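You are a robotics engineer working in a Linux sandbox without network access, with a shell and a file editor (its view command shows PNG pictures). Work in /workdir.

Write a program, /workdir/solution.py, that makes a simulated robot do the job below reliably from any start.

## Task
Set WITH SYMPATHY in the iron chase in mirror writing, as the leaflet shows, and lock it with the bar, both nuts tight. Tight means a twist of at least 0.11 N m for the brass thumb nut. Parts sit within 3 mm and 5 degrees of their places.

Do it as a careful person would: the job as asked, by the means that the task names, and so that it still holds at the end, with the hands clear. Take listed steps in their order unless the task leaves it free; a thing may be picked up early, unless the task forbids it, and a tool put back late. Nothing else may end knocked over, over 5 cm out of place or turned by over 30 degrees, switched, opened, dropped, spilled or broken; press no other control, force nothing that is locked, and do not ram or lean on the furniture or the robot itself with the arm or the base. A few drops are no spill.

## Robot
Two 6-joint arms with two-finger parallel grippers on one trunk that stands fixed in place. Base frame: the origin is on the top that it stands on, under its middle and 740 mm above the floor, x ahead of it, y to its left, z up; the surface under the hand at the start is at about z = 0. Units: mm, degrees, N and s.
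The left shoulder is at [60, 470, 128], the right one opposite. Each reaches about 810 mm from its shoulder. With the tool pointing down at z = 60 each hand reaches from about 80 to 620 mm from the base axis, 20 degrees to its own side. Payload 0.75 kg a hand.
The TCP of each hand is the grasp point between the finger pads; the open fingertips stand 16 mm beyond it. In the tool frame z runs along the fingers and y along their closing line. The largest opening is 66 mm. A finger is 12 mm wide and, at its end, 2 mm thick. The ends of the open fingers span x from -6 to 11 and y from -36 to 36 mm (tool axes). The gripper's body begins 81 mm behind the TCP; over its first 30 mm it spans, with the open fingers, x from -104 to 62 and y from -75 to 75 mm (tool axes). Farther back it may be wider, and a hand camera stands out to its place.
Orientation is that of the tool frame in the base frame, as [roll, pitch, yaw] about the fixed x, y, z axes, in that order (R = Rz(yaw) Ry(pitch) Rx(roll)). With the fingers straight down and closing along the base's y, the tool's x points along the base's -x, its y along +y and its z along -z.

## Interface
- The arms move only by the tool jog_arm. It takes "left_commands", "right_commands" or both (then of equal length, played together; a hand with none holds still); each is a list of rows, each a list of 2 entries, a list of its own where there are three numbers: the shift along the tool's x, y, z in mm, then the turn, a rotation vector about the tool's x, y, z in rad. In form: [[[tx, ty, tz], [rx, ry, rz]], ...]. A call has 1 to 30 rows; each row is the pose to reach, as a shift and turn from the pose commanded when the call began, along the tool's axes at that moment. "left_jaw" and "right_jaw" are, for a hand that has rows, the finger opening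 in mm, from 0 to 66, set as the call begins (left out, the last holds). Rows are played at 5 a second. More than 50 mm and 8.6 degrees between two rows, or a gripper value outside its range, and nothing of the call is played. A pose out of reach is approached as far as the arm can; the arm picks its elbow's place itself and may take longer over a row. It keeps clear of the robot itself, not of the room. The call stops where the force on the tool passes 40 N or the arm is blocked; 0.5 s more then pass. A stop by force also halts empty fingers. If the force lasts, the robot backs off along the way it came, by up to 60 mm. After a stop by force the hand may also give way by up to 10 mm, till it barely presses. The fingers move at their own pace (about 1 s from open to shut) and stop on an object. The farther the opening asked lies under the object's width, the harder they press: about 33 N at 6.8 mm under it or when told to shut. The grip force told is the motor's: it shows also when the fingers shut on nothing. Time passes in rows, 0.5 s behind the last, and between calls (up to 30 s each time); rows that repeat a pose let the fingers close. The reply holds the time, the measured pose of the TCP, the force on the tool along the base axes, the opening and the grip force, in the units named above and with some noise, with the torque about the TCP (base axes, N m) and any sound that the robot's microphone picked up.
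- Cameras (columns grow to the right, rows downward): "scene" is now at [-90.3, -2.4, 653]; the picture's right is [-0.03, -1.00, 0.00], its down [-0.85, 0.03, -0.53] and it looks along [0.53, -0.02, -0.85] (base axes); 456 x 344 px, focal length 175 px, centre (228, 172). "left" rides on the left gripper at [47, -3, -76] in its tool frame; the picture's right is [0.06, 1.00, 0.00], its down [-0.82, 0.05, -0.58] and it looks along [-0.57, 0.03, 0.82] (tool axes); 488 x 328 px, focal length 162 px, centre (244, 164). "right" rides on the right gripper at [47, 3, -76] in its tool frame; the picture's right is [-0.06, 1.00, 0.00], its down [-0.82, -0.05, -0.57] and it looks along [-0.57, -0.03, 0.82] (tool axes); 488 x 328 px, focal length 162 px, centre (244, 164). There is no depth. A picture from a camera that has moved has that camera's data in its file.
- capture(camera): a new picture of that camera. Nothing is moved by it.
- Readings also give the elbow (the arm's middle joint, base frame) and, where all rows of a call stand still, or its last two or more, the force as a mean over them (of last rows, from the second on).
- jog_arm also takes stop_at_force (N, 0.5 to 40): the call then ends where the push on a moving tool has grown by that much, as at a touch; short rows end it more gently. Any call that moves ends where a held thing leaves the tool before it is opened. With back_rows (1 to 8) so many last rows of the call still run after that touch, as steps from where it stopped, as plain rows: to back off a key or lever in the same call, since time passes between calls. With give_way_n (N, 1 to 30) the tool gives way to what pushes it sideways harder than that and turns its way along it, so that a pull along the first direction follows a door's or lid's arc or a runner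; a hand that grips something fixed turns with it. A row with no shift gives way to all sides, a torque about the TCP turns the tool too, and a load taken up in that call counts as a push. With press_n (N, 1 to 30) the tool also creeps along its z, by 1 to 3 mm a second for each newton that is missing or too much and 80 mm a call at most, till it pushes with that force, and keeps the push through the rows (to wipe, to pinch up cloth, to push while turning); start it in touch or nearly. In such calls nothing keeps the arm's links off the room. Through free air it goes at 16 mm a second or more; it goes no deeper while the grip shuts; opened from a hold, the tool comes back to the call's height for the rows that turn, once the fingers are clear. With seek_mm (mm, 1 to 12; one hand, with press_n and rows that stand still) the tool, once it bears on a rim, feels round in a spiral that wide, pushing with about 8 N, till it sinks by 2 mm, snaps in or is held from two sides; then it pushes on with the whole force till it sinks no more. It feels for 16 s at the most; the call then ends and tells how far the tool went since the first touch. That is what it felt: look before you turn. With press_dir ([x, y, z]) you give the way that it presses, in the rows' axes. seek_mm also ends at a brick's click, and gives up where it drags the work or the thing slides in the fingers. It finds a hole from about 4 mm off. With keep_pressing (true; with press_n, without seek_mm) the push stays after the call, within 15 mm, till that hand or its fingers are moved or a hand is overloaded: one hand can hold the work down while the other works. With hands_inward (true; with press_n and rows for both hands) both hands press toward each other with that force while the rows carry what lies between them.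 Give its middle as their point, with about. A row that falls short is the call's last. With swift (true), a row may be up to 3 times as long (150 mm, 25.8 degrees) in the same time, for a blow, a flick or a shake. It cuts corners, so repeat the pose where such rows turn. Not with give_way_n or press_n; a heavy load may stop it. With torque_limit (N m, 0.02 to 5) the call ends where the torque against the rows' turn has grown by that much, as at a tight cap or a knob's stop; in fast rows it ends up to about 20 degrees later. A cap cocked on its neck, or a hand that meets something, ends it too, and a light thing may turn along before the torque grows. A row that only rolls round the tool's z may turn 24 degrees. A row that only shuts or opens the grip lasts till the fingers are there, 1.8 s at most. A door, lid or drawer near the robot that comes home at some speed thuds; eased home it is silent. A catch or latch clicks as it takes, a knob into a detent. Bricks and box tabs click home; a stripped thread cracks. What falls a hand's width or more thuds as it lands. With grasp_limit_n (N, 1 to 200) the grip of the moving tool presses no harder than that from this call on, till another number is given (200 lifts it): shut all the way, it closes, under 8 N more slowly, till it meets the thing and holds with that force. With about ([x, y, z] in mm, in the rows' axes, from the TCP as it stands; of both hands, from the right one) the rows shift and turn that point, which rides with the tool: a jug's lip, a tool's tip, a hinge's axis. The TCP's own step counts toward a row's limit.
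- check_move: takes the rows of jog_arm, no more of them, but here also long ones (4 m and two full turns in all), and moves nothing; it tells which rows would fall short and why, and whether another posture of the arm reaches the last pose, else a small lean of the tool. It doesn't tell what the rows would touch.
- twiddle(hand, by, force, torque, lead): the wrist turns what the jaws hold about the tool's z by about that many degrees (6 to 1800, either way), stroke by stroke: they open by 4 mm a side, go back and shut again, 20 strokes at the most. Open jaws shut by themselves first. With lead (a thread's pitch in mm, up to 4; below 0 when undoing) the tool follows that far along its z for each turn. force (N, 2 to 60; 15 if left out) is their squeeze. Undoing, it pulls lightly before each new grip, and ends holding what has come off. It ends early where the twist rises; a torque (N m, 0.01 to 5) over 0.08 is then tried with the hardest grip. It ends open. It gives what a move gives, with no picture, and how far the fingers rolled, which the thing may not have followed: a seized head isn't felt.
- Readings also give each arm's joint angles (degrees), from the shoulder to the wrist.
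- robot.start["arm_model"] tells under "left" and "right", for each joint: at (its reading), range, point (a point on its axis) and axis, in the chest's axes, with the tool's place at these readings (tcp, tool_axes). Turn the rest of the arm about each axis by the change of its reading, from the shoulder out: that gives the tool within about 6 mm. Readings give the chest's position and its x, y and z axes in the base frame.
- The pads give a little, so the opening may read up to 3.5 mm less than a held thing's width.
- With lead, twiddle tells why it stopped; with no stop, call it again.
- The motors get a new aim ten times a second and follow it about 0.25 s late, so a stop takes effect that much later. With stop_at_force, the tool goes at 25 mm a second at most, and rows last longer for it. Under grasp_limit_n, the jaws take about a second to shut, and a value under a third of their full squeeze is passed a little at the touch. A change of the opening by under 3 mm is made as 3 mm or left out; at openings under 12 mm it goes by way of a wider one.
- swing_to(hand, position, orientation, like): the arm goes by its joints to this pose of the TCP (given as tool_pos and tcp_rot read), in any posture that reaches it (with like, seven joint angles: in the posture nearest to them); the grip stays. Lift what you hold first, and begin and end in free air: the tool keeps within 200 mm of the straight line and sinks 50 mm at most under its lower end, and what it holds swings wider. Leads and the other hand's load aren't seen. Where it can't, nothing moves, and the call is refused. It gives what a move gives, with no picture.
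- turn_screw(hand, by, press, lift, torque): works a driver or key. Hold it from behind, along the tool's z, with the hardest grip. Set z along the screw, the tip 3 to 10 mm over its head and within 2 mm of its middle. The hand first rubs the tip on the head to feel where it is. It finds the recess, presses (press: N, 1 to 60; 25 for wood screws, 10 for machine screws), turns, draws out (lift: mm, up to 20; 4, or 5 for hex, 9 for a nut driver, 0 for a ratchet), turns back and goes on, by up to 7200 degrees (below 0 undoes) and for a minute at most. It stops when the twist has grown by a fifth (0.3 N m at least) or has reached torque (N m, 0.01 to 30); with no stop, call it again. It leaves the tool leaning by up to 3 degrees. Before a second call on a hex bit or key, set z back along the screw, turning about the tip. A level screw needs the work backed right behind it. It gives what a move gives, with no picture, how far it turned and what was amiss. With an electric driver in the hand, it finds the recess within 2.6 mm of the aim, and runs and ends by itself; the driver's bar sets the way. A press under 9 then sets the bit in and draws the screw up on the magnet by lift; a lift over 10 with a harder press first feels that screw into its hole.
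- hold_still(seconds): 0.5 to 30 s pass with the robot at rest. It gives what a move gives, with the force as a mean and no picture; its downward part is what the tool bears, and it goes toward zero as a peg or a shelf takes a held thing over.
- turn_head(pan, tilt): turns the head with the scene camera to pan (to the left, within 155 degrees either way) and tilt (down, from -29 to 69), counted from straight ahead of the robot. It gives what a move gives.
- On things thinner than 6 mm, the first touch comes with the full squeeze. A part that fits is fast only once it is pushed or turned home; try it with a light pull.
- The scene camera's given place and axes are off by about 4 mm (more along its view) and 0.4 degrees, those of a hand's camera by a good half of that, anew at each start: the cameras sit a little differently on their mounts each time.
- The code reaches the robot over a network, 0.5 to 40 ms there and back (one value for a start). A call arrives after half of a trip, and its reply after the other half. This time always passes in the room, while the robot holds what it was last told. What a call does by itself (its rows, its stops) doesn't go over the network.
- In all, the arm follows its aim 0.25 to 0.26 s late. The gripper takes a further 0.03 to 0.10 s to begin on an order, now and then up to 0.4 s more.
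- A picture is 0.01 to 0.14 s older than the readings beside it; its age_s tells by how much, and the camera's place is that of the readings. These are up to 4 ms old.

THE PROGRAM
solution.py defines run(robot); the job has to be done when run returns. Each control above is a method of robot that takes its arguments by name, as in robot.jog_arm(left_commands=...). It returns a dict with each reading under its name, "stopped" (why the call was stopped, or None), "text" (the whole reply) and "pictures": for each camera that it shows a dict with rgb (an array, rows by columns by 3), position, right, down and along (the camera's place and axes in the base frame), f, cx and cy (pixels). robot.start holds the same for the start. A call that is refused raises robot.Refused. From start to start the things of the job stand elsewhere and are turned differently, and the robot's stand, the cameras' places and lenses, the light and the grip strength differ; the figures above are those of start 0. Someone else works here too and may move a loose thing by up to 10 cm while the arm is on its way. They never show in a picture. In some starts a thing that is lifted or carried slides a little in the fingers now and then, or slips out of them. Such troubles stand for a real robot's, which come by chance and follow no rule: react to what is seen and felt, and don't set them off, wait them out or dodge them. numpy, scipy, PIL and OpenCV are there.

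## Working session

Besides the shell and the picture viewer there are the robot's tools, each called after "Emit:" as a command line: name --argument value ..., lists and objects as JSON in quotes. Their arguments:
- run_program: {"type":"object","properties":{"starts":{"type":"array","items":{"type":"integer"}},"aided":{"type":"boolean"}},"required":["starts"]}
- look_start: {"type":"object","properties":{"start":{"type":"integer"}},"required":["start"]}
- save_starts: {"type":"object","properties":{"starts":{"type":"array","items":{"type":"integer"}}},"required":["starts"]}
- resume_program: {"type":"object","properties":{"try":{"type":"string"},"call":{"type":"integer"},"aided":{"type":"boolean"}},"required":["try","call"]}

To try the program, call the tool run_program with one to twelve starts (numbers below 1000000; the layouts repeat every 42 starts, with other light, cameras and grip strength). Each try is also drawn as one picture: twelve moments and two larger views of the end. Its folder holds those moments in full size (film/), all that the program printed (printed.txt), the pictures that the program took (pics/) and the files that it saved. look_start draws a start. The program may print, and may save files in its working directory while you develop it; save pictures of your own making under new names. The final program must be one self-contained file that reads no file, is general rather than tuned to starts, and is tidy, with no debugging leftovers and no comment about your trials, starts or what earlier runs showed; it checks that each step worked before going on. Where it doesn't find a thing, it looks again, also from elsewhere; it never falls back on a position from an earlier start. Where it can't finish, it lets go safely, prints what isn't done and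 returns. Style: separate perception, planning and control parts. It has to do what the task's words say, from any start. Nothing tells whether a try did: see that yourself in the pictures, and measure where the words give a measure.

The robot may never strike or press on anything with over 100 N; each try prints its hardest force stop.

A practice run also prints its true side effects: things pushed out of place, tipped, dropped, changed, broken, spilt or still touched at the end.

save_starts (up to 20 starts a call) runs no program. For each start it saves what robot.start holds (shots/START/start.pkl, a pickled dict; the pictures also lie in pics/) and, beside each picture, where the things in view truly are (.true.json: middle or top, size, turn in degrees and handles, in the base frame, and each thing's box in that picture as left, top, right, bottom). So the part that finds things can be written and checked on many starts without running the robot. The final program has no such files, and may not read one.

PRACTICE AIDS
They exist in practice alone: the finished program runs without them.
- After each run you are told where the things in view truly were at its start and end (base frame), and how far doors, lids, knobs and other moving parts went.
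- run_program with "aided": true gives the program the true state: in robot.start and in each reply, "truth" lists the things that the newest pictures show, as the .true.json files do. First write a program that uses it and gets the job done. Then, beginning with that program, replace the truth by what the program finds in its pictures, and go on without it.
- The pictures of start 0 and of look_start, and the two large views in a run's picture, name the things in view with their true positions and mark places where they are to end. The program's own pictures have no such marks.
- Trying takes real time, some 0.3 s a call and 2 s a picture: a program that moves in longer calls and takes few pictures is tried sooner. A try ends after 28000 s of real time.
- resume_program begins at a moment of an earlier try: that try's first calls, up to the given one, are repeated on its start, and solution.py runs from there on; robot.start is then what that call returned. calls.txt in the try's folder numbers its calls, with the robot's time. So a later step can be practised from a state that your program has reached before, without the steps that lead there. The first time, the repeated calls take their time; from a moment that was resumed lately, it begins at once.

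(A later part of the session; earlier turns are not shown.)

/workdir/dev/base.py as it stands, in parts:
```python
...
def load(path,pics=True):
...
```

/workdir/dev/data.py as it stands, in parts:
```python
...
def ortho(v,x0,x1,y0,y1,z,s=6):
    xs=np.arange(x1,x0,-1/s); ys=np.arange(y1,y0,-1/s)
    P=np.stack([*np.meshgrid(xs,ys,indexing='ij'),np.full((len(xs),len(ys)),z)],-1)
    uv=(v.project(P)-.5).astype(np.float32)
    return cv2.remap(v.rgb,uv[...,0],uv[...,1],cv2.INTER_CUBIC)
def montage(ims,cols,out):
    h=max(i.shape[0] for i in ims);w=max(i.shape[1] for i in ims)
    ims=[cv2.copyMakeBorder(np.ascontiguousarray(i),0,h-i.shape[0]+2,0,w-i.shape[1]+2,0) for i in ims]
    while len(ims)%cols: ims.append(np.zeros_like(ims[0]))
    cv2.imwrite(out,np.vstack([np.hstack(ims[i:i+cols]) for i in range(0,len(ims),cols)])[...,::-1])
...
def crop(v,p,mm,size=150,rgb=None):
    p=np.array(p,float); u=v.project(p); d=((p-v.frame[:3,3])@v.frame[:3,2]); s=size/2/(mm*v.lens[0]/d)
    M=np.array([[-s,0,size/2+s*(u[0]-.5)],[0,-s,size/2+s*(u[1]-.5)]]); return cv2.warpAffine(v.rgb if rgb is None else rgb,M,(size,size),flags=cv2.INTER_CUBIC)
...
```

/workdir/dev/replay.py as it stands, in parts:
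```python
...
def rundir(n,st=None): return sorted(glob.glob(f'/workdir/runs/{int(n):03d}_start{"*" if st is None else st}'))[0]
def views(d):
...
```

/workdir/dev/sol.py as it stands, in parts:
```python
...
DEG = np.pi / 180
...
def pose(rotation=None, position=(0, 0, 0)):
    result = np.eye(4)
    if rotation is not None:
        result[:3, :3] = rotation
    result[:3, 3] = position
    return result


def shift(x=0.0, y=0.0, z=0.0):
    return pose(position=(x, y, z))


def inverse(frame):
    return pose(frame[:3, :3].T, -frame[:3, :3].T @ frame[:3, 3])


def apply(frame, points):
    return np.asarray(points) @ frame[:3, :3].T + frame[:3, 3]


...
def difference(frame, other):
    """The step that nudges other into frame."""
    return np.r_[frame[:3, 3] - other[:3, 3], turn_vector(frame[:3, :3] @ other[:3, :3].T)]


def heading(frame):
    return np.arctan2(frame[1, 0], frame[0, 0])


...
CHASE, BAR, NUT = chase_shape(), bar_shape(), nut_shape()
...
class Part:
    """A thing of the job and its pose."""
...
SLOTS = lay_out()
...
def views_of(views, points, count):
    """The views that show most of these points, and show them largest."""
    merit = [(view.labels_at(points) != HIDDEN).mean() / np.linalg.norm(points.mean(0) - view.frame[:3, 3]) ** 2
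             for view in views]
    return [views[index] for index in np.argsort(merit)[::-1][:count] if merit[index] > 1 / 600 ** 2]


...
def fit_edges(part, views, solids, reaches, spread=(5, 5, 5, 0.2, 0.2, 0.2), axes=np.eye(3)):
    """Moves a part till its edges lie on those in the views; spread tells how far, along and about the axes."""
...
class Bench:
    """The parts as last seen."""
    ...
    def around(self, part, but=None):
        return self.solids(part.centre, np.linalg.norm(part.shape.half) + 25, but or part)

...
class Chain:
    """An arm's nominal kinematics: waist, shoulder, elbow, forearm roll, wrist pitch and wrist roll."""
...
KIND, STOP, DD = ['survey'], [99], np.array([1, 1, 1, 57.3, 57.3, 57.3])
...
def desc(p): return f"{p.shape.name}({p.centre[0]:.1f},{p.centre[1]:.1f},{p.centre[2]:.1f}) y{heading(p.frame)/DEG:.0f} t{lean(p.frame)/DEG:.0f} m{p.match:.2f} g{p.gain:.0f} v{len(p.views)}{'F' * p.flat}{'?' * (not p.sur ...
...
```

Emit:
run_program --starts '[11,0,7,25]' --aided true

```text
start 11: the program ran to its end; ended at 492 s after 505 calls; force stops 0; side effects: none; picture: runs/019_start11/film.png
truly, at the start (base frame, mm): iron chase middle [297.0, 135.0, 26.0], turned -90.0 degrees; butterfly block middle [178.0, -136.0, 12.0], turned 94.0 degrees; letter w block middle [245.0, 424.0, 23.0], turned -91.0 degrees; letter i block middle [359.0, -78.0, 23.0], turned 70.0 degrees; letter t block middle [245.0, 336.0, 23.0], turned 13.0 degrees; letter h block middle [172.0, 109.0, 12.0], turned 38.0 degrees; butterfly block middle [190.0, 553.0, 12.0], turned -3.0 degrees; letter s block middle [205.0, 307.0, 23.0], turned -16.0 degrees; letter y block middle [470.0, -186.0, 23.0], turned 16.0 degrees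; letter m block middle [376.0, 269.0, 23.0], turned -52.0 degrees; letter p block middle [211.0, -251.0, 23.0], turned 123.0 degrees; letter a block middle [246.0, 560.0, 12.0], turned -171.0 degrees; letter t block middle [419.0, -155.0, 23.0], turned -9.0 degrees; letter h block middle [315.0, 350.0, 23.0], turned 14.0 degrees; letter y block middle [269.0, -179.0, 23.0], turned 6.0 degrees; spacing strip middle [415.0, 463.0, 18.0], turned -109.0 degrees
truly, at the end (base frame, mm): iron chase middle [298.0, 135.0, 26.0], turned -90.0 degrees; butterfly block middle [335.0, 198.0, 29.0], turned -90.0 degrees; letter w block middle [335.0, 108.0, 29.0], turned -90.0 degrees; letter i block middle [335.0, 128.0, 29.0], turned 90.0 degrees; letter t block middle [335.0, 144.0, 29.0], turned -90.0 degrees; letter h block middle [172.0, 109.0, 12.0], turned 38.0 degrees; butterfly block middle [335.0, 71.0, 29.0], turned -90.0 degrees; letter s block middle [205.0, 307.0, 23.0], turned -16.0 degrees; letter y block middle [470.0, -186.0, 23.0], turned 16.0 degrees; letter m block middle [376.0, 269.0, 23.0], turned -52.0 degrees; letter p block middle [211.0, -251.0, 23.0], turned 123.0 degrees; letter a block middle [246.0, 560.0, 12.0], turned -171.0 degrees; letter t block middle [419.0, -155.0, 23.0], turned -9.0 degrees; letter h block middle [335.0, 164.0, 29.0], turned -90.0 degrees; letter y block middle [269.0, -179.0, 23.0], turned 6.0 degrees; spacing strip middle [313.0, 135.0, 24.0], turned -90.0 degrees
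Not done: the strip could not be set

start 0: the program ran to its end; ended at 996 s after 1092 calls; force stops 0; side effects: none; picture: runs/019_start0/film.png
truly, at the start (base frame, mm): iron chase middle [297.0, 35.0, 26.0], turned -90.0 degrees; butterfly block middle [219.0, -358.0, 23.0], turned -98.0 degrees; letter w block middle [169.0, 309.0, 12.0], turned 58.0 degrees; letter i block middle [366.0, -172.0, 23.0], turned -158.0 degrees; letter t block middle [304.0, 192.0, 23.0], turned 179.0 degrees; letter h block middle [236.0, -108.0, 23.0], turned -139.0 degrees; butterfly block middle [264.0, 457.0, 18.0], turned -118.0 degrees; letter s block middle [218.0, 183.0, 23.0], turned 167.0 degrees; letter y block middle [338.0, -239.0, 23.0], turned 2.0 degrees; letter m block middle [201.0, 124.0, 23.0], turned 168.0 degrees; letter p block middle [158.0, -366.0, 12.0], turned -95.0 degrees; letter a block middle [266.0, 375.0, 23.0], turned 10.0 degrees; letter t block middle [464.0, -191.0, 23.0], turned 59.0 degrees; letter h block middle [431.0, 168.0, 23.0], turned -179.0 degrees; letter y block middle [158.0, -75.0, 12.0], turned -166.0 degrees; spacing strip middle [422.0, 315.0, 18.0], turned -123.0 degrees
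truly, at the end (base frame, mm): iron chase middle [298.0, 35.0, 26.0], turned -90.0 degrees; butterfly block middle [335.0, -29.0, 29.0], turned -90.0 degrees; letter w block middle [335.0, 8.0, 29.0], turned -90.0 degrees; letter h block middle [291.0, 88.0, 29.0], turned -90.0 degrees; butterfly block middle [335.0, 97.0, 29.0], turned -90.0 degrees; letter s block middle [290.0, -42.0, 29.0], turned -90.0 degrees; letter y block middle [291.0, -23.0, 29.0], turned -90.0 degrees; letter m block middle [291.0, 1.0, 29.0], turned -90.0 degrees; letter p block middle [291.0, 25.0, 29.0], turned -90.0 degrees; letter a block middle [291.0, 46.0, 29.0], turned -90.0 degrees; letter t block middle [291.0, 67.0, 29.0], turned -90.0 degrees; letter h block middle [335.0, 64.0, 29.0], turned -90.0 degrees; letter y block middle [291.0, 109.0, 29.0], turned -90.0 degrees; spacing strip middle [313.0, 34.0, 24.0], turned 90.0 degrees; spacing strip middle [260.0, 34.0, 24.0], turned 90.0 degrees; lock bar middle [409.0, 284.0, 19.0], turned 150.0 degrees
Not done: the strip could not be set

start 7: the program ran to its end; ended at 787 s after 1514 calls; force stops 0; side effects: none; picture: runs/019_start7/film.png
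truly, at the start (base frame, mm): iron chase middle [297.0, 135.0, 26.0], turned -90.0 degrees; butterfly block middle [157.0, -108.0, 12.0], turned -42.0 degrees; letter w block middle [188.0, 438.0, 19.0], turned -130.0 degrees; letter i block middle [471.0, 132.0, 23.0], turned 26.0 degrees; letter t block middle [432.0, 299.0, 23.0], turned -29.0 degrees; letter h block middle [172.0, 7.0, 11.0], turned 25.0 degrees; butterfly block middle [303.0, 555.0, 12.0], turned -10.0 degrees; letter s block middle [273.0, 268.0, 23.0], turned 158.0 degrees; letter y block middle [441.0, -96.0, 23.0], turned -23.0 degrees; letter m block middle [206.0, 331.0, 23.0], turned 6.0 degrees; letter p block middle [210.0, -294.0, 10.0], turned 104.0 degrees; letter a block middle [202.0, 522.0, 23.0], turned 149.0 degrees; letter t block middle [427.0, -198.0, 23.0], turned -37.0 degrees; letter h block middle [170.0, 212.0, 15.0], turned 87.0 degrees; letter y block middle [274.0, -195.0, 23.0], turned -62.0 degrees; spacing strip middle [443.0, 384.0, 18.0], turned 175.0 degrees
truly, at the end (base frame, mm): iron chase middle [298.0, 135.0, 26.0], turned -90.0 degrees; butterfly block middle [335.0, 198.0, 29.0], turned -90.0 degrees; letter w block middle [335.0, 108.0, 29.0], turned -90.0 degrees; letter i block middle [335.0, 128.0, 29.0], turned 90.0 degrees; letter t block middle [335.0, 144.0, 29.0], turned -90.0 degrees; letter h block middle [335.0, 164.0, 29.0], turned -90.0 degrees; butterfly block middle [335.0, 71.0, 29.0], turned -90.0 degrees; letter s block middle [273.0, 268.0, 23.0], turned 158.0 degrees; letter y block middle [441.0, -96.0, 23.0], turned -23.0 degrees; letter m block middle [206.0, 331.0, 23.0], turned 6.0 degrees; letter p block middle [210.0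, -294.0, 10.0], turned 104.0 degrees; letter a block middle [202.0, 522.0, 23.0], turned 149.0 degrees; letter t block middle [427.0, -198.0, 23.0], turned -37.0 degrees; letter h block middle [170.0, 212.0, 15.0], turned 87.0 degrees; letter y block middle [274.0, -195.0, 23.0], turned -62.0 degrees; spacing strip middle [313.0, 134.0, 24.0], turned -90.0 degrees
Not done: the strip could not be set

start 25: the program ran to its end; ended at 579 s after 924 calls; force stops 0; side effects: none; picture: runs/019_start25/film.png
truly, at the start (base frame, mm): iron chase middle [288.0, 34.0, 26.0], turned 90.0 degrees; butterfly block middle [178.0, -181.0, 12.0], turned 84.0 degrees; letter w block middle [146.0, 333.0, 12.0], turned 123.0 degrees; letter i block middle [416.0, -162.0, 23.0], turned 176.0 degrees; letter t block middle [426.0, 234.0, 23.0], turned 14.0 degrees; letter h block middle [232.0, -354.0, 23.0], turned 57.0 degrees; butterfly block middle [302.0, 353.0, 23.0], turned -2.0 degrees; letter s block middle [249.0, 173.0, 23.0], turned 104.0 degrees; letter y block middle [454.0, -212.0, 23.0], turned -12.0 degrees; letter m block middle [246.0, 290.0, 23.0], turned 7.0 degrees; letter p block middle [162.0, -36.0, 12.0], turned 150.0 degrees; letter a block middle [242.0, 425.0, 23.0], turned -103.0 degrees; letter t block middle [346.0, -250.0, 23.0], turned 85.0 degrees; letter h block middle [205.0, 231.0, 23.0], turned -52.0 degrees; letter y block middle [172.0, -254.0, 12.0], turned 6.0 degrees; spacing strip middle [397.0, 375.0, 18.0], turned -88.0 degrees
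truly, at the end (base frame, mm): iron chase middle [288.0, 34.0, 26.0], turned 90.0 degrees; butterfly block middle [251.0, -30.0, 29.0], turned 90.0 degrees; letter w block middle [251.0, 61.0, 29.0], turned 90.0 degrees; letter t block middle [426.0, 234.0, 23.0], turned 14.0 degrees; letter h block middle [252.0, 4.0, 29.0], turned 90.0 degrees; butterfly block middle [251.0, 98.0, 29.0], turned 90.0 degrees; letter s block middle [249.0, 173.0, 23.0], turned 104.0 degrees; letter y block middle [454.0, -212.0, 23.0], turned -12.0 degrees; letter m block middle [246.0, 290.0, 23.0], turned 7.0 degrees; letter p block middle [162.0, -36.0, 12.0], turned 150.0 degrees; letter a block middle [242.0, 425.0, 23.0], turned -104.0 degrees; letter t block middle [251.0, 25.0, 29.0], turned 90.0 degrees; letter h block middle [205.0, 231.0, 23.0], turned -52.0 degrees; letter y block middle [172.0, -254.0, 12.0], turned 6.0 degrees; spacing strip middle [274.0, 35.0, 24.0], turned -90.0 degrees; spacing strip middle [298.0, -370.0, 17.0], turned 72.0 degrees
Not done: the strip could not be set
```

```bash
cd /workdir; for s in 11 0 7 25; do echo "== $s"; grep -E "^(HOME|TROUBLE|search)" runs/019_start$s/dev.txt | cut -c1-90 | awk '{printf "%s | ", $0} END {print ""}' | sed -E 's/ +/ /g; s/ t [0-9.]+ cpu [0-9]+//g'; done; sed -n '/^move 6/,$p' runs/019_start11/dev.txt | grep -v -E "seed|view" | head -50 | cut -c1-150
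```

```text
== 11
HOME 0 butterfly [-1.14 0.4 -0. 0. -0. -0.06] | HOME 1 W [-1.01 1.18 -0. -0. -0. 0.23] | HOME 2 I [-0.29 1.3 -0. 0.01 0. 0.01] | HOME 3 T [-0.07 0.89 -0. -0. -0. -0.08] | HOME 4 H [-0.55 1.14 -0. 0. 0. -0.52] | HOME 5 butterfly [-0.25 1.91 0. -0. -0.01 -0.04] | TROUBLE the strip met something on its way down | TROUBLE the grip on the strip failed | search strip [-39.82 1.78 46.87] | TROUBLE the left arm was stopped: stopped in row 3 (left hand): the held thing left the to | TROUBLE the strip did not stay where it was put | 
== 0
HOME 0 butterfly [-1.43 0.47 -0. -0. -0. 0.05] | HOME 1 W [-0.15 0.38 -0. -0. 0. 0.05] | TROUBLE the I met something on its way down | HOME 2 I [-0.49 1.16 -0. 0. 0. 0.59] | search T [-35.95 157.08 22.5 ] | TROUBLE the T was not where it had been seen | HOME 3 T [-0.71 1.11 -0. -0. 0. -0.06] | HOME 4 H [-0.63 0.89 -0. 0. 0. 0.4 ] | HOME 5 butterfly [-0.34 0.5 -0. -0. -0. 0.08] | TROUBLE the strip did not stay where it was put | TROUBLE the strip did not stay where it was put | HOME 6 strip [-1.9 0.04 -0. -0. 0. -0.74] | HOME 7 S [-1.25 -0.04 0. 0. 0. -0.14] | HOME 8 Y [-1.71 -0.08 0. -0. -0. 0.06] | HOME 9 M [-1.21 0.44 0. -0. 0. -0.19] | HOME 10 P [-0.98 1.04 0. -0. 0. 0.38] | HOME 11 A [-1.21 1.04 0. -0. 0. 0.38] | HOME 12 T [-1.22 1.3 0. -0. -0. -0.28] | HOME 13 H [-1.26 1.4 0. -0. 0. 0.1 ] | HOME 14 Y [-1.74 1.34 0. 0. -0. 0.02] | TROUBLE the grip on the strip failed | TROUBLE the grip on the strip failed | TROUBLE the fingers did not get round the bar | TROUBLE the fingers did not get round the bar | TROUBLE the fingers did not get round the bar | TROUBLE the fingers did not get round the bar | 
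== 7
HOME 0 butterfly [-0.37 0.29 0. 0. -0. -0.17] | TROUBLE no free way for the left arm | search W [-141.9 278. 76.93] | TROUBLE the left arm was stopped: out of reach | TROUBLE the W did not stay where it was put | HOME 1 W [-1.59 0.04 0. -0. 0. -0.18] | TROUBLE the I met something on its way down | HOME 2 I [-0.38 1.39 -0. -0. -0. 0.94] | HOME 3 T [-0.81 0.58 -0. -0. 0. -1.13] | search H [-168.15 -127.85 10.95] | TROUBLE the H was not where it had been seen | TROUBLE the H did not stay where it was put | HOME 4 H [-1.11 0.68 -0. -0. 0. 0.12] | HOME 5 butterfly [-0.57 1.79 -0. 0. -0. -0.12] | TROUBLE the strip met something on its way down | TROUBLE the strip was not where it had been seen | search strip [-42.8 21.73 56.69] | TROUBLE the left arm was stopped: stopped in row 3 (left hand): the held thing left the to | 
== 25
HOME 0 butterfly [-0.35 0.07 -0. -0. -0. -0.51] | HOME 1 W [-0.28 0.33 -0. 0.01 -0. -0.25] | HOME 2 I [-0.66 -0.01 -0. -0. -0. 0.15] | HOME 3 T [ 0.11 0.59 -0. -0. -0. 0.14] | HOME 4 H [-1.38 0.93 -0. -0. 0. -0.37] | HOME 5 butterfly [-0.12 2.56 -0. -0. -0. 0.04] | search strip [-68.09 -0.36 23.7 ] | TROUBLE the strip did not stay where it was put | TROUBLE the strip did not stay where it was put | TROUBLE the fingers did not get round the bar | search bar [90.78 21.35 89.43] | TROUBLE the left arm was stopped: stopped in row 4 (left hand): the held thing left the to | 
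move 6 strip(74.8,328.1,17.4) y161 t0 m0.88 g200 v7F left cost 0.0 open 28 tilt 0 direct cpu 0.1
    pick 0.2477631773881549 strip(74.8,328.1,17.4) y161 t0 m0.88 g28 v0?
    at t 276.3 [ 1.1 -0.1  0.1 -0.2 -0.4 -0.1] F [-0.3, -0.5, 1.9] o 28.1 0.0
    shut t 278.7 [ 0.4  0.1 -0.2 -0.1 -0.2 -0.1] F [0.9, -0.4, 0.7] o 12.9 28.8
    held m0.90 n41 [-0.56  0.05 -1.09  0.01  0.5  -0.12] 12.9
    chase True 0 8 12 12 m0.57 [-42.2   -0.09] -0.10
    low t 287.6 [-0.   0.1  0.1  0.1  0.1  0. ] F [0.4, -1.3, 2.2] o 12.9 28.4
    slide t 288.8 [-1.1  1.5 -1.   0.2  0.   0.1] F [-2.4, 5.1, -0.7] o 12.9 29.1
    low t 290.1 [ 0.9  0.4 -1.5  0.3  0.1  0. ] F [2.4, -4.1, -0.7] o 12.9 29.2
    chase True 0 14 18 20 m0.66 [-42.2   -0.07] -0.10
    rest strip(-39.6,-0.7,26.8) y-0 t2 m0.88 g27 v1 [ 0.71 -0.16  1.51  1.21  0.37  0.02]
move 6 strip(-39.6,-0.7,26.8) y-0 t2 m0.88 g27 v1 left cost 1.2 open 20 tilt 2 direct cpu 0.2
    pick 0.9080876065659964 strip(-39.6,-0.4,26.7) y-0 t2 m0.90 g28 v0?
    at t 298.9 [ 0.1 -0.5 -0.1 -0.2 -0.1  0.1] F [1.5, -0.6, 1.2] o 21.1 0.2
    shut t 300.0 [-0.1 -0.4 -0.8 -0.1 -0.   0.1] F [-1.5, 2.4, 3.3] o 12.9 28.6
    held m0.91 n40 [ 0.49  0.01  0.79  0.02 -0.42 -0.03] 12.9
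    chase True 0 8 13 13 m0.58 [-42.2   -0.07] -0.10
    low t 305.9 [ 0.  -0.5  0.7  0.   0.   0.3] F [-0.5, -0.4, 2.7] o 12.9 29.2
    slide t 307.1 [ 0.6  2.  -1.1  0.3  0.4  0.2] F [-2.8, 5.8, -0.5] o 12.9 28.8
    low t 308.4 [ 1.3  0.7 -0.   0.4  0.1  0.1] F [3.5, -3.5, -1.3] o 12.9 29.1
    chase True 0 14 19 20 m0.66 [-42.2   -0.06] -0.10
    rest strip(-39.3,-0.2,26.8) y0 t3 m0.88 g26 v1 [0.58 0.1  0.15 2.05 0.78 0.17]
move 6 strip(-39.3,-0.2,26.8) y0 t3 m0.88 g26 v1 left cost 1.4 open 20 tilt 3 direct cpu 0.1
    pick 1.4681313620951553 strip(-39.3,-0.7,27.0) y0 t2 m0.88 g27 v0?
    at t 317.2 [-0.  -1.1  1.2 -0.1  0.  -0.2] F [0.7, -1.5, 1.8] o 21.1 0.1
    shut t 319.4 [-0.6  0.5  0.4  0.2  0.   0.1] F [-1.1, 1.1, 0.1] o 12.9 29.1
    held m0.91 n41 [ 0.61 -0.01  0.77  0.01  0.13  0.02] 12.9
    chase True 0 8 11 12 m0.58 [-42.21  -0.06] -0.10
    low t 325.2 [ 0.6 -0.4  1.1 -0.1 -0.2  0.1] F [0.6, -1.0, 2.6] o 12.9 28.7
    slide t 326.4 [ 0.7  1.9 -0.4  0.5  0.3 -0. ] F [-2.2, 6.9, 0.8] o 12.9 29.0
    low t 327.8 [ 2.3  1.   0.2  0.1 -0.2  0.1] F [2.9, -2.4, -0.1] o 12.9 29.0
    chase True 0 13 17 16 m0.64 [-42.22  -0.04] -0.10
    rest strip(-38.1,0.4,27.5) y0 t2 m0.91 g28 v1 [0.65 0.44 0.61 1.3  1.4  0.07]
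move 6 strip(-38.1,0.4,27.5) y0 t2 m0.91 g28 v1 left cost 2.1 open 20 tilt 2 direct cpu 0.1
    pick 0.4539398587260191 strip(-38.0,0.6,27.5) y0 t2 m0.90 g28 v0?
    at t 338.8 [ 0.8 -0.2  1.   0.1 -0.  -0.1] F [-0.3, -0.7, 1.1] o 21.1 0.0
    shut t 341.1 [ 0.1  0.5 -0.2  0.1  0.1  0. ] F [-0.6, -0.5, 0.7] o 12.9 29.1
    held m0.91 n40 [ 0.58 -0.03  0.94 -0.01 -0.33  0.  ] 12.9
    chase True 0 10 12 13 m0.62 [-42.22  -0.03] -0.10
    low t 346.9 [ 1.1 -0.4  1.  -0.1 -0.2 -0.1] F [0.9, -1.5, 1.7] o 12.9 29.3
    slide t 348.1 [ 0.2  2.9 -1.   0.4  0.1 -0.1] F [-2.7, 7.4, 0.1] o 12.9 28.7
    low t 349.4 [ 2.1  1.8  0.   0.3 -0.2  0. ] F [2.2, -1.7, 0.9] o 12.9 28.8
    chase True 0 15 20 20 m0.67 [-42.22  -0.02] -0.10
    rest strip(-38.0,0.8,27.2) y0 t2 m0.86 g26 v1 [ 0.98 -0.07  0.42  1.38  1.44  0.11]
move 6 strip(-38.0,0.8,27.2) y0 t2 m0.86 g26 v1 left cost 2.2 open 20 tilt 2 direct cpu 0.1
    pick 1.2803943510777296 strip(-38.0,0.4,27.3) y-0 t2 m0.88 g27 v0?
    at t 358.2 [-0.  -1.4  1.2 -0.1 -0.1 -0.1] F [0.4, -0.6, 1.6] o 21.1 0.0
    shut t 362.7 [-1.   0.6 -0.4  0.2  0.1 -0.1] F [-1.9, 1.8, -0.1] o 12.9 28.8
    held m0.90 n40 [ 0.65 -0.01  0.88 -0.01  0.64 -0.19] 12.9
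    chase True 0 9 12 12 m0.61 [-42.23  -0.02] -0.10
```

```bash
cd /workdir; f(){ sed -n "/^move $2 /,/^HOME $2 /p" runs/019_start$1/dev.txt | grep -v -E "seed|view |^    [a-zA-Z]+\(|^bench" | head -$3 | cut -c1-150; }; f 0 2 12; echo; f 7 1 40; echo;  f 7 2 8; echo; f 7 4 30
```

```text
move 2 I(26.0,-206.7,22.5) y22 t0 m0.82 g138 v7F right cost 0.3 open 44 tilt 0 direct cpu 0.0
    pick 0.18691188058998556 I(26.1,-206.7,22.5) y22 t0 m0.89 g34 v0?
    at t 150.2 [-0.3  0.2  0.1  0.1 -0.4 -0.1] F [0.4, 0.1, 1.0] o 43.7 0.1
    shut t 151.3 [-0.8  0.3 -0.9  0.2 -0.1  0.4] F [0.1, -0.3, 2.8] o 28.8 33.1
    held m0.60 n47 [ 1.66 -0.02  0.27  0.01  0.9   0.01] 28.8
    chase True 1 11 18 18 m0.71 [-42.11   0.58] 0.31
    low t 159.1 [-0.7  0.8  3.4 -0.1  0.1 -0.1] F [3.5, 7.2, 0.3] o 28.8 32.8
    held m0.61 n47 [-0.1  -0.03  0.   -0.01  0.12  0.08] 28.8
    down t 167.0 [ 0.5  0.6  3.6  0.2 -0.2 -0. ] F [-0.2, 0.0, 8.9] o 28.8 33.1
    rest I(28.9,-205.0,22.5) y22 t0 m0.88 g33 v1F [ 2.91  1.73 -0.    0.    0.    0.2 ]
TROUBLE the I met something on its way down
move 2 I(28.9,-205.0,22.5) y22 t0 m0.88 g33 v1F right cost 0.6 open 44 tilt 10 direct cpu 0.1

move 1 W(-151.5,303.3,18.6) y-131 t23 m0.80 g251 v7 left cost 4.3 open 43 tilt 27 [-46.   225.    24.91] cpu 0.2
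    pick 0.6043381429769049 W(-151.5,303.6,18.8) y-131 t24 m0.91 g58 v0?
    at t 144.1 [-0.2 -0.7 -0.7 -0.2  0.  -0.2] F [0.0, -0.2, 0.5] o 42.9 0.2
    shut t 146.3 [-0.3 -0.3 -0.5 -0.   0.   0.2] F [-0.5, 0.7, 0.8] o 28.2 22.8
TROUBLE no free way for the left arm
move 1 W(-151.5,303.6,18.8) y-131 t24 m0.80 g251 v0 left cost 6.2 open 43 tilt 35 [-46.   225.    24.91] cpu 0.2
    pick None W(-141.8,277.1,76.5) y51 t72 m0.14 g-27 v0?
search W [-141.9   278.     76.93]
study W(-154.8,313.4,22.1) y-44 t138 m0.91 g88 v3?
   -> W(-154.8,313.4,21.2) y-44 t137 m0.84 g173 v6? W(-154.8,313.4,21.2) y-44 t137 m0.84 g171 v6?
TROUBLE the left arm was stopped: out of reach
move 1 bar(71.9,0.2,18.5) y0 t0 m0.92 g258 v7F left cost 0.4 open 36 tilt 0 [92.  75.  18.5] cpu 1.8
    pick 0.13551943971130181 bar(71.8,0.2,18.5) y-0 t0 m0.94 g39 v0?
    at t 187.6 [-0.3  1.4  1.4 -0.3 -0.3  0.2] F [0.0, -0.1, 2.2] o 35.8 0.0
    shut t 192.3 [-0.2 -0.1  0.7 -0.2 -0.1  0. ] F [1.4, -2.2, 0.3] o 21.4 22.0
    held m0.85 n60 [ 0.54 -0.03  0.22 -0.03  0.11 -0.18] 21.4
    down t 201.2 [-0.4  0.1  0.6 -0.2 -0.1 -0. ] F [-0.9, -0.2, -1.0] o 21.4 21.9
    rest bar(90.7,75.5,18.5) y150 t0 m0.92 g39 v1F [-1.29  0.52  0.   -0.   -0.   -0.26]
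move 1 W(-154.8,313.4,21.2) y-44 t137 m0.84 g173 v6? left cost 5.2 open 35 tilt 30 [-46.   225.    27.67] cpu 0.2
    pick 1.5629006065987532 W(-154.8,314.1,21.1) y-42 t137 m0.94 g31 v0?
    at t 210.0 [ 1.9  0.3  1.7 -0.  -0.1 -0. ] F [0.8, 0.2, 0.9] o 35.5 0.1
    shut t 214.5 [ 1.7 -0.9  1.1  0.1 -0.3 -0.3] F [1.5, -0.4, 0.7] o 28.2 22.2
    held m0.86 n36 [-0.59 -0.08  0.19  0.06 -7.61 -0.31] 28.2
    down t 221.4 [-1.1  0.1  0.3 -0.1 -0.1 -0.1] F [0.6, -0.4, 2.0] o 28.2 22.1
    rest W(-48.2,222.8,25.9) y-1 t90 m0.90 g29 v1F [-2.25 -2.18 -0.    0.   -0.   -0.74]
move 1 W(-48.2,222.8,25.9) y-1 t90 m0.90 g29 v1F left cost 5.3 open 43 tilt 40 [-46.   250.    24.91] cpu 0.2
    pick 0.2840750273340788 W(-48.3,222.6,25.9) y-0 t90 m0.53 g16 v0?
    at t 232.5 [-0.3 -0.1 -0.2 -0.1  0.2 -0.1] F [0.0, 1.3, 1.4] o 43.2 0.1
    shut t 233.7 [-0.4  0.1 -1.   0.1 -0.  -0.1] F [-1.3, -0.3, 4.4] o 28.2 21.6
    held m0.44 n96 [ 0.94 -0.1   0.14  0.   -0.14 -0.18] 28.2
    down t 241.0 [ 0.1  0.  -0.1  0.   0.3 -0. ] F [0.9, -0.3, 0.5] o 28.2 22.3
    rest W(-46.1,249.1,22.5) y0 t0 m0.57 g21 v1F [-0.09 -0.89  0.    0.   -0.    0.23]
move 1 W(-46.1,249.1,22.5) y0 t0 m0.57 g21 v1F left cost 0.1 open 44 tilt 0 direct cpu 0.0
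    pick 0.34489574605778095 W(-45.9,249.4,22.5) y0 t0 m0.58 g21 v0?
    at t 249.7 [-0.  -0.2 -0.8  0.1  0.2 -0.2] F [0.4, 0.3, 1.7] o 44.2 0.2
    shut t 250.8 [-0.4 -0.1 -1.5  0.1  0.4 -0.2] F [-0.1, 0.4, 4.5] o 29.1 22.4
    held m0.46 n96 [-0.07 -0.03  0.09 -0.02  1.61 -0.02] 29.1
    chase True 0 20 25 25 m0.71 [-42.44   0.21] -0.04
    low t 258.7 [-0.1 -0.6 -0.2  0.1  0.3 -0.3] F [0.1, 0.2, 2.5] o 29.1 22.0
    slide t 259.9 [ 0.5  3.  -0.1  0.6  0.4 -0.3] F [-4.1, 4.0, 2.0] o 29.1 22.3

move 2 I(130.9,-3.0,22.5) y26 t0 m0.82 g155 v7F left cost 0.6 open 44 tilt 10 direct cpu 0.0
    pick 0.4170501055726707 I(130.6,-2.7,22.5) y26 t0 m0.88 g27 v0?
    at t 296.4 [-0.6 -0.7  0.7 -0.  -0.  -0.2] F [0.1, 0.4, 1.4] o 44.2 0.0
    shut t 301.1 [ 0.2 -0.   0.4 -0.1 -0.1 -0.2] F [1.3, -0.8, 0.7] o 29.1 21.9
    held m0.84 n45 [ 1.55 -0.    0.37  0.01  1.6  -0.05] 29.1
    chase True 0 24 28 28 m0.76 [-41.69   0.41] 0.08
    low t 308.4 [ 0.2 -1.   1.4 -0.1 -0.2 -0.3] F [-0.3, 0.6, 2.7] o 29.1 21.7
    slide t 309.6 [-0.3  3.3  0.3  0.4  0.1 -0.2] F [-5.2, 3.2, 1.4] o 29.1 22.1

move 4 H(-168.2,-127.9,10.9) y-7 t90 m0.72 g175 v8F? right cost 1.7 open 44 tilt 10 [ -69.   -175.     21.95] cpu 1.8
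    pick None H(-168.0,-128.1,10.9) y-7 t90 m0.47 g6 v0?
search H [-168.15 -127.85   10.95]
study M(-166.4,-128.9,8.4) y146 t179 m0.62 g27 v3?
   -> H(-168.3,-128.0,10.9) y156 t90 m0.75 g126 v6F? H(-168.3,-128.0,10.9) y158 t90 m0.75 g126 v6F?
TROUBLE the H was not where it had been seen
move 4 H(-168.3,-128.0,10.9) y158 t90 m0.75 g126 v6F? left cost 1.7 open 44 tilt 10 [ -69.   -175.     21.95] cpu 2.1
    pick 0.5245939860800122 H(-168.0,-128.0,10.9) y158 t90 m0.51 g9 v0?
    at t 421.6 [-0.4 -0.4  1.8 -0.4 -0.1 -0.1] F [0.5, -0.5, 2.1] o 44.2 0.0
    shut t 426.1 [-0.3 -0.6 -0.1 -0.1 -0.1 -0. ] F [-0.2, -1.0, -0.2] o 29.1 22.6
    held m0.52 n71 [ 0.42 -0.03 -0.82 -0.01 -1.85  0.06] 29.1
    down t 433.8 [-0.9 -0.3 -0.2 -0.2  0.  -0.2] F [0.9, 0.4, 4.6] o 29.1 22.4
    rest H(-70.5,-174.9,22.0) y-104 t90 m0.60 g15 v1F [-1.53  0.13  0.   -0.    0.   -0.4 ]
move 4 H(-70.5,-174.9,22.0) y-104 t90 m0.60 g15 v1F right cost 7.1 open 44 tilt 30 [ -46.   -200.     25.55] cpu 0.2
    pick 0.5691866036368717 H(-70.8,-175.1,22.0) y-104 t90 m0.70 g31 v0?
    at t 445.6 [ 1.  -1.9  0.1  0.2 -0.2 -0.3] F [-2.1, -3.7, 0.0] o 44.2 0.0
    shut t 450.2 [-0.1 -1.4 -0.4 -0.1  0.1  0.1] F [-0.3, -1.3, -0.3] o 29.1 21.4
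    held m0.76 n76 [ 1.07  0.07 -0.33 -0.    0.23  0.03] 29.1
    down t 458.4 [-0.2  0.4 -0.3  0.1 -0.  -0.6] F [-0.8, -1.2, 3.4] o 29.1 22.6
    rest H(-46.5,-199.3,24.3) y119 t4 m0.44 g5 v1? [-0.46  0.69  1.77 -1.96 -3.67 -1.13]
study H(-46.5,-199.3,24.3) y119 t4 m0.44 g5 v1?
   -> Y(-46.2,-200.0,24.3) y-61 t4 m0.37 g-8 v3? H(-44.1,-204.2,22.5) y-61 t0 m0.70 g97 v3F
TROUBLE the H did not stay where it was put
move 4 H(-44.1,-204.2,22.5) y-61 t0 m0.70 g97 v3F left cost 1.0 open 44 tilt 10 direct cpu 0.0
    pick 0.2928224613489913 H(-44.0,-204.3,22.5) y-60 t0 m0.74 g34 v0?
    at t 479.0 [-0.3 -0.1 -0.3  0.2  0.1  0. ] F [-0.1, -0.7, 0.8] o 44.2 0.1
    shut t 480.1 [-0.4 -0.1 -2.7  0.2  0.2 -0.3] F [1.8, -2.4, 5.7] o 29.1 21.9
    held m0.76 n81 [ 0.29 -0.06  0.25  0.    0.5  -0.11] 29.1
    chase True 0 30 34 33 m0.75 [-41.98   0.28] 0.53
    low t 487.6 [-1.  -1.7 -0.3 -0.3 -0.1 -0.4] F [0.9, -0.4, 2.4] o 29.1 21.5
```

```bash
cd /workdir; g(){ grep -v -E "seed|view |^    [a-zA-Z]+\(|^bench" | cut -c1-150; }; sed -n "/^move 2 /,/^HOME 2 /p" runs/019_start7/dev.txt | g | sed -n 9,14p; echo; sed -n "/^move 6 /,/^HOME 6 /p" runs/019_start0/dev.txt | g | tail -24; echo; sed -n "/^move 15 /,\$p" runs/019_start0/dev.txt | g | grep -A3 "^move 15 bar" | head -16; python3 - <<'E'
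import sys; sys.path.insert(0,'/workdir/dev')
from replay import *
V=views(rundir(19,7)); V0=views(rundir(19,0))
def at(V,t): return min(V,key=lambda v:abs(v.clock-t))
S=[(at(V,246),(-46,249,25)),(at(V,254),None),(at(V,415),(-168,-128,11)),(at(V,460),(-45,-202,22)),(at(V0,155),None),(at(V,305),None)]
ims=[]
for v,p in S:
    print(v.clock,v.kind)
    ims.append(crop(v,p if p else apply(v.frame@inverse(v.mount),(3.8,0,12)),35,260))
montage(ims,6,'/workdir/tmp/o.png')
E
```

```text
    slide t 310.8 [-0.2  2.7 -0.1  0.9  0.5 -0. ] F [-6.9, 10.1, 2.3] o 29.1 22.4
    chase True 1 20 26 25 m0.79 [-42.31   0.07] 0.10
    rest I(-5.6,-4.4,28.8) y92 t0 m0.80 g23 v1F [-1.27 -0.58 -0.07 -0.93 -0.52  2.1 ]
move 2 I(-5.6,-4.4,28.8) y92 t0 m0.80 g23 v1F left cost 1.2 open 44 tilt 10 direct cpu 0.0
    pick 0.226964171590941 I(-5.4,-4.3,28.8) y92 t0 m0.67 g20 v0?
    at t 319.6 [ 1.6  0.7  0.9 -0.1  0.2 -0.1] F [0.4, -0.6, 1.5] o 44.2 0.1

    push t 393.8 [-6.9  0.4  1.9 -0.1 -0.2  0.2] F [0.1, -0.3, 2.1] o 0.0 26.0
    push t 395.0 [ 0.   0.4  1.6  0.  -0.1  0. ] F [-4.0, 6.2, 1.1] o 0.0 25.7
    push t 396.3 [-4.6 -0.9 -0.3 -0.   0.2 -0.1] F [3.4, -4.8, -1.5] o 0.0 26.0
    chase True 0 14 13 13 m0.75 [-42.13   0.05] -0.02
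    rest strip(-28.7,0.1,23.7) y-1 t0 m0.54 g5 v1F? [-2.6   0.07 -0.   -0.    0.   -1.29]
study strip(-28.7,0.1,23.7) y-1 t0 m0.54 g5 v1F?
   -> strip(-28.6,-0.4,23.7) y-1 t0 m0.69 g53 v4F
TROUBLE the strip did not stay where it was put
    chase True 0 18 18 18 m0.83 [-42.13   0.05] -0.02
    push t 411.2 [-8.9  0.4  0.6 -0.1  0.  -0. ] F [0.3, -0.7, 1.6] o 0.0 25.5
    push t 412.5 [-0.7  0.8 -0.4  0.1  0.1 -0.3] F [-4.1, 5.8, -0.1] o 0.0 26.0
    push t 413.8 [-4.5 -0.1 -1.2  0.2  0.2 -0.2] F [3.5, -4.4, -1.0] o 0.0 26.4
    chase True 0 12 11 11 m0.70 [-42.1    0.05] -0.02
    rest strip(-28.5,0.1,23.7) y-1 t0 m0.54 g6 v1F? [-2.37  0.06 -0.   -0.    0.   -1.09]
study strip(-28.5,0.1,23.7) y-1 t0 m0.54 g6 v1F?
   -> strip(-28.5,-0.1,23.7) y-1 t0 m0.69 g53 v4F
TROUBLE the strip did not stay where it was put
    chase True 0 14 14 14 m0.76 [-42.1    0.05] -0.02
    push t 428.7 [-7.6 -0.5  0.4  0.1  0.1 -0.2] F [-0.1, 0.1, 2.1] o 0.0 25.6
    push t 430.0 [-0.3 -0.  -0.1  0.2  0.3 -0.5] F [-4.1, 6.3, 1.4] o 0.0 25.7
    push t 431.2 [-4.4 -0.2 -1.8  0.2  0.1 -0.1] F [3.5, -5.5, -0.9] o 0.0 26.3
    chase True 0 14 14 14 m0.76 [-42.08   0.05] -0.02
    rest strip(-27.9,0.1,23.7) y-1 t0 m0.57 g6 v1F [-1.88  0.04 -0.   -0.    0.   -0.75]
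HOME 6 strip [-1.9   0.04 -0.   -0.    0.   -0.74] t 433.9 cpu 20

move 15 bar(71.7,0.2,18.5) y-0 t0 m0.79 g192 v7F left cost 0.5 open 36 tilt 0 [92.  25.  18.5] cpu 0.9
    pick 0.059277475796269484 bar(71.7,0.2,18.5) y0 t0 m0.92 g39 v0?
    at t 870.8 [-0.  -0.2 -0.2  0.   0.   0. ] F [2.0, -1.0, 0.6] o 35.6 0.1
    shut t 872.1 [-0.1  0.2 -1.3  0.1  0.   0.3] F [-0.5, 1.9, 4.5] o 21.4 33.4
--
move 15 bar(91.5,25.0,18.5) y0 t0 m0.92 g38 v1F left cost 0.5 open 36 tilt 0 [92.  75.  18.5] cpu 0.9
    pick 0.21730323543585733 bar(91.5,25.2,18.5) y0 t0 m0.92 g38 v0?
    at t 890.6 [-0.9  0.1 -0.6 -0.1  0.1  0.2] F [0.6, -0.1, 0.3] o 36.3 0.0
TROUBLE the fingers did not get round the bar
move 15 bar(91.5,25.2,18.5) y0 t0 m0.92 g38 v2F left cost 0.5 open 36 tilt 0 [92.  75.  18.5] cpu 0.9
    pick 0.15031544488048626 bar(91.6,25.2,18.5) y0 t0 m0.93 g39 v0?
    at t 907.7 [ 0.1 -1.   5.1 -0.3 -0.3  0. ] F [-0.9, -0.4, 1.9] o 36.3 0.1
TROUBLE the fingers did not get round the bar
move 15 bar(91.6,25.2,18.5) y0 t0 m0.92 g38 v3F right cost 1.9 open 36 tilt 20 [ 92.  -25.   18.5] cpu 1.0
    pick 0.08561255762792801 bar(91.6,25.1,18.5) y0 t0 m0.89 g39 v0?
    at t 923.1 [-1.4  2.2 -0.8 -0.   0.  -0.1] F [-4.8, -7.2, 0.1] o 36.0 0.1
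246.8 pick
255.8 held
413.4 pick
462.1 rest
156.3 held
305.3 held
```

View /workdir/tmp/o.png

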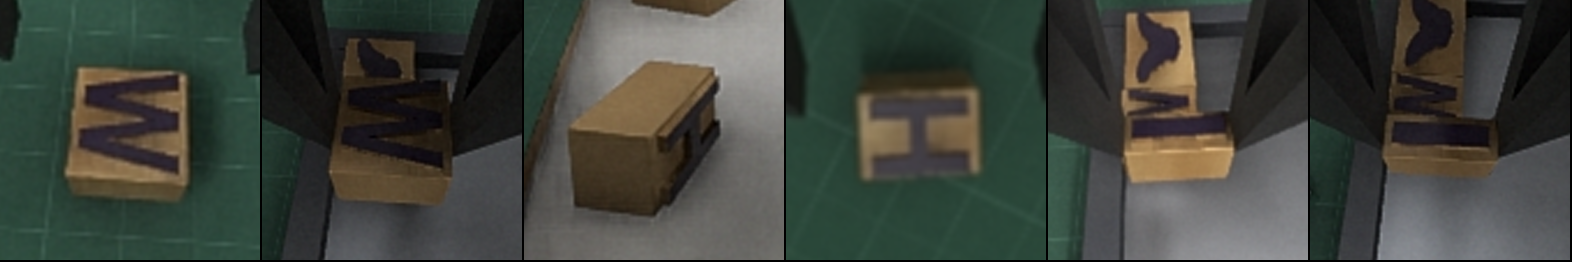

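```bash
cd /workdir; cat > tmp/m1.py <<'E'
import sys; sys.path.insert(0,'/workdir/dev')
from replay import *
V=[v for v in views(rundir(19,0)) if v.clock>640 and v.located]
print([(int(v.clock),v.kind[0]) for v in V][:40])
B=Bench(); ch=Part(CHASE,pose(None,(-42.2,0,20.3))); ch.flat=True; B.parts=[ch]
for s in SLOTS[:15]: p=Part(s.shape,ch.frame@s.frame@shift()); p.frame=shift(-.6,.5)@p.frame; p.flat=True; B.parts.append(p)
W=[v for v in V if v.clock>700]
for p in B.parts:
    vs=views_of(W,apply(p.frame,p.shape.corners),14)
    fit_edges(p,vs,B.around(p),(3,2,1.5),(3,3,1e-3,1e-5,1e-5,.1))
print(desc(ch),heading(ch.frame)/DEG)
for p,s in zip(B.parts[1:],SLOTS): print(p.shape.name,round(p.match,2),(difference(inverse(ch.frame)@p.frame,s.frame)*DD)[[0,1,5]],end=' | ')
vs=views_of(W,apply(ch.frame,CHASE.corners*[.5,.5,1]),2)
montage([ortho(v,-115,30,-105,105,37.9,4.4) for v in vs[:1]],1,'/workdir/tmp/o.png')
E
python3 tmp/m1.py
```

```text
[(646, 'r'), (649, 'p'), (663, 'h'), (671, 'r'), (677, 'p'), (694, 'h'), (700, 'r'), (702, 'p'), (717, 'h'), (727, 'r'), (732, 'p'), (747, 'h'), (756, 'r'), (759, 'p'), (771, 'h'), (780, 'r'), (783, 'p'), (796, 'h'), (808, 'r'), (812, 'p'), (825, 'h'), (835, 'r'), (837, 'p'), (851, 'p'), (867, 'p'), (875, 'h'), (881, 'r'), (883, 'p'), (901, 'p'), (916, 'p'), (934, 'p'), (953, 'p'), (965, 'h'), (971, 'r'), (974, 'p'), (987, 'h'), (993, 'r')]
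chase(-42.3,-0.1,20.3) y-0 t0 m0.79 g382 v0F? -0.03012937858788088
butterfly 0.78 [-0.26  0.15  0.17] | W 0.65 [-0.32  0.39 -0.  ] | I 0.61 [-0.19  0.26 -0.  ] | T 0.7 [-0.28  0.75  0.07] | H 0.74 [-0.21  0.76 -0.15] | butterfly 0.84 [-0.37  0.74  0.18] | strip 0.35 [-0.59  0.35 -0.14] | S 0.68 [-2.3   0.33 -0.45] | Y 0.71 [-1.2   0.5   0.27] | M 0.68 [-0.95  0.39  0.07] | P 0.6 [-0.77  0.29  0.29] | A 0.7 [-0.87  0.85  0.05] | T 0.59 [-1.17  1.07 -0.08] | H 0.46 [-1.03  1.18 -0.06] | Y 0.5 [-1.43  1.41  0.3 ] | 
```

View /workdir/tmp/o.png

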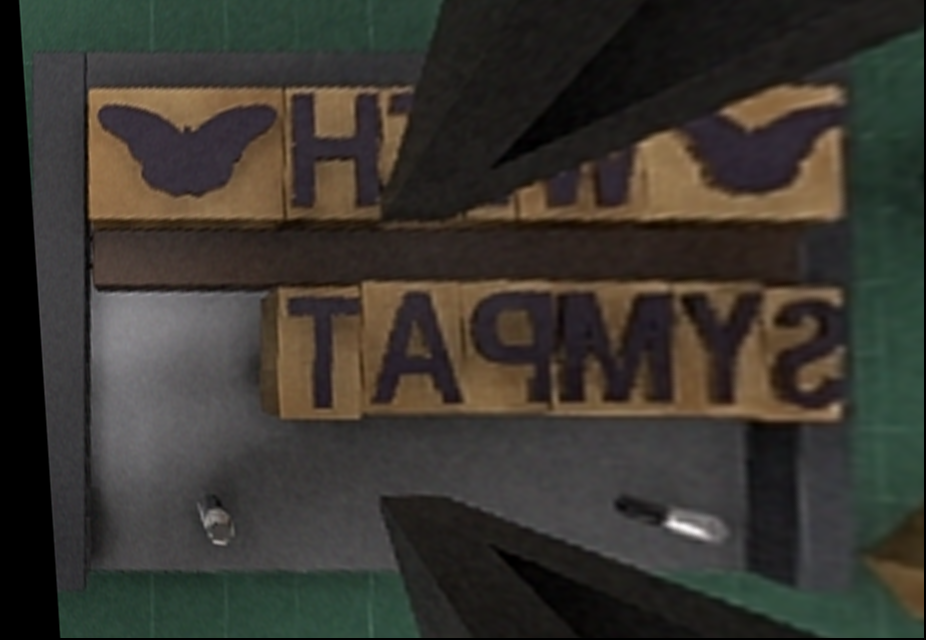

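```bash
cd /workdir; cat > tmp/m2.py <<'E'
import sys; sys.path.insert(0,'/workdir/dev')
from replay import *
V=[v for v in views(rundir(19,0)) if 396<v.clock<410]
print([(v.clock,v.kind) for v in V])
ch=Part(CHASE,pose(None,(-42.2,0,20.3)))
montage([ortho(v,-50,15,-100,100,30.1,5) for v in V[:3]],1,'/workdir/tmp/o.png')
E
python3 tmp/m2.py; python3 - <<'E'
import sys; sys.path.insert(0,'/workdir/dev')
from replay import *
L=[e for e in load(rundir(19,0),False) if e[0]=='jog_arm']
ch=Chain(load(rundir(19,0),False)[0][2]['arm_model']['left'],[0,-.1,128])
for n,k,r in L:
    if 884<r['clock']<897 and 'left_commands' in k: print(r['clock'],len(k['left_commands']),np.round(k['left_commands'][-1][0],1),r['left_tool_pos'],r['left_joint angles'],r['left_wrist_force'])
E
```

```text
[(399.0, 'rest'), (401.4, 'rest'), (403.6, 'rest'), (406.5, 'rest'), (408.6, 'rest')]
885.1 3 [-6.4 -0.8 46.4] [428.8, 65.8, 57.4] [46.1, 43.0, 0.0, 56.6, 4.1, 79.6, 137.4] [-0.5, 0.3, 1.0]
886.2 3 [ 3.   0.5 -9.1] [428.1, 65.4, 57.1] [46.1, 43.3, 0.0, 56.1, 4.4, 80.1, 137.6] [-2.2, 3.0, -0.5]
887.3 3 [ 0.  -0.1  0.5] [429.6, 65.3, 58.5] [46.1, 43.6, 0.0, 55.3, 4.1, 80.6, 137.3] [-0.2, 1.7, -0.9]
888.5 3 [ 0.2 -0.   0.7] [428.9, 64.6, 57.8] [46.1, 43.6, 0.0, 55.5, 4.4, 80.4, 137.7] [-2.9, 3.3, -0.7]
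890.6 6 [-3.8 -0.2 32.3] [428.8, 64.4, 34.2] [46.2, 44.7, 0.0, 58.0, 4.4, 76.7, 137.6] [0.6, -0.1, 0.3]
891.8 3 [ 2.3 -1.2 -9.9] [429.3, 65.3, 34.5] [46.1, 44.9, 0.0, 57.5, 4.1, 77.3, 137.4] [0.5, -1.2, 0.0]
893.1 3 [ 0.2 -0.1 -0.1] [428.3, 65.7, 28.8] [46.1, 44.9, 0.0, 58.7, 4.3, 76.1, 137.4] [3.6, -3.8, -1.3]
894.2 3 [ 0.2 -0.1 -0.8] [428.7, 65.3, 32.4] [46.1, 44.8, 0.0, 58.1, 4.3, 76.7, 137.4] [-1.8, 1.3, -1.2]
895.3 3 [  1.9   0.3 -20. ] [428.6, 65.3, 42.7] [46.1, 44.4, 0.0, 56.8, 4.3, 78.6, 137.4] [-0.2, -0.9, -2.6]
896.9 5 [  2.5   2.8 -51.2] [427.5, 64.4, 96.4] [46.3, 42.6, 0.0, 49.8, 4.3, 87.4, 137.8] [-0.1, -0.2, -1.7]
```

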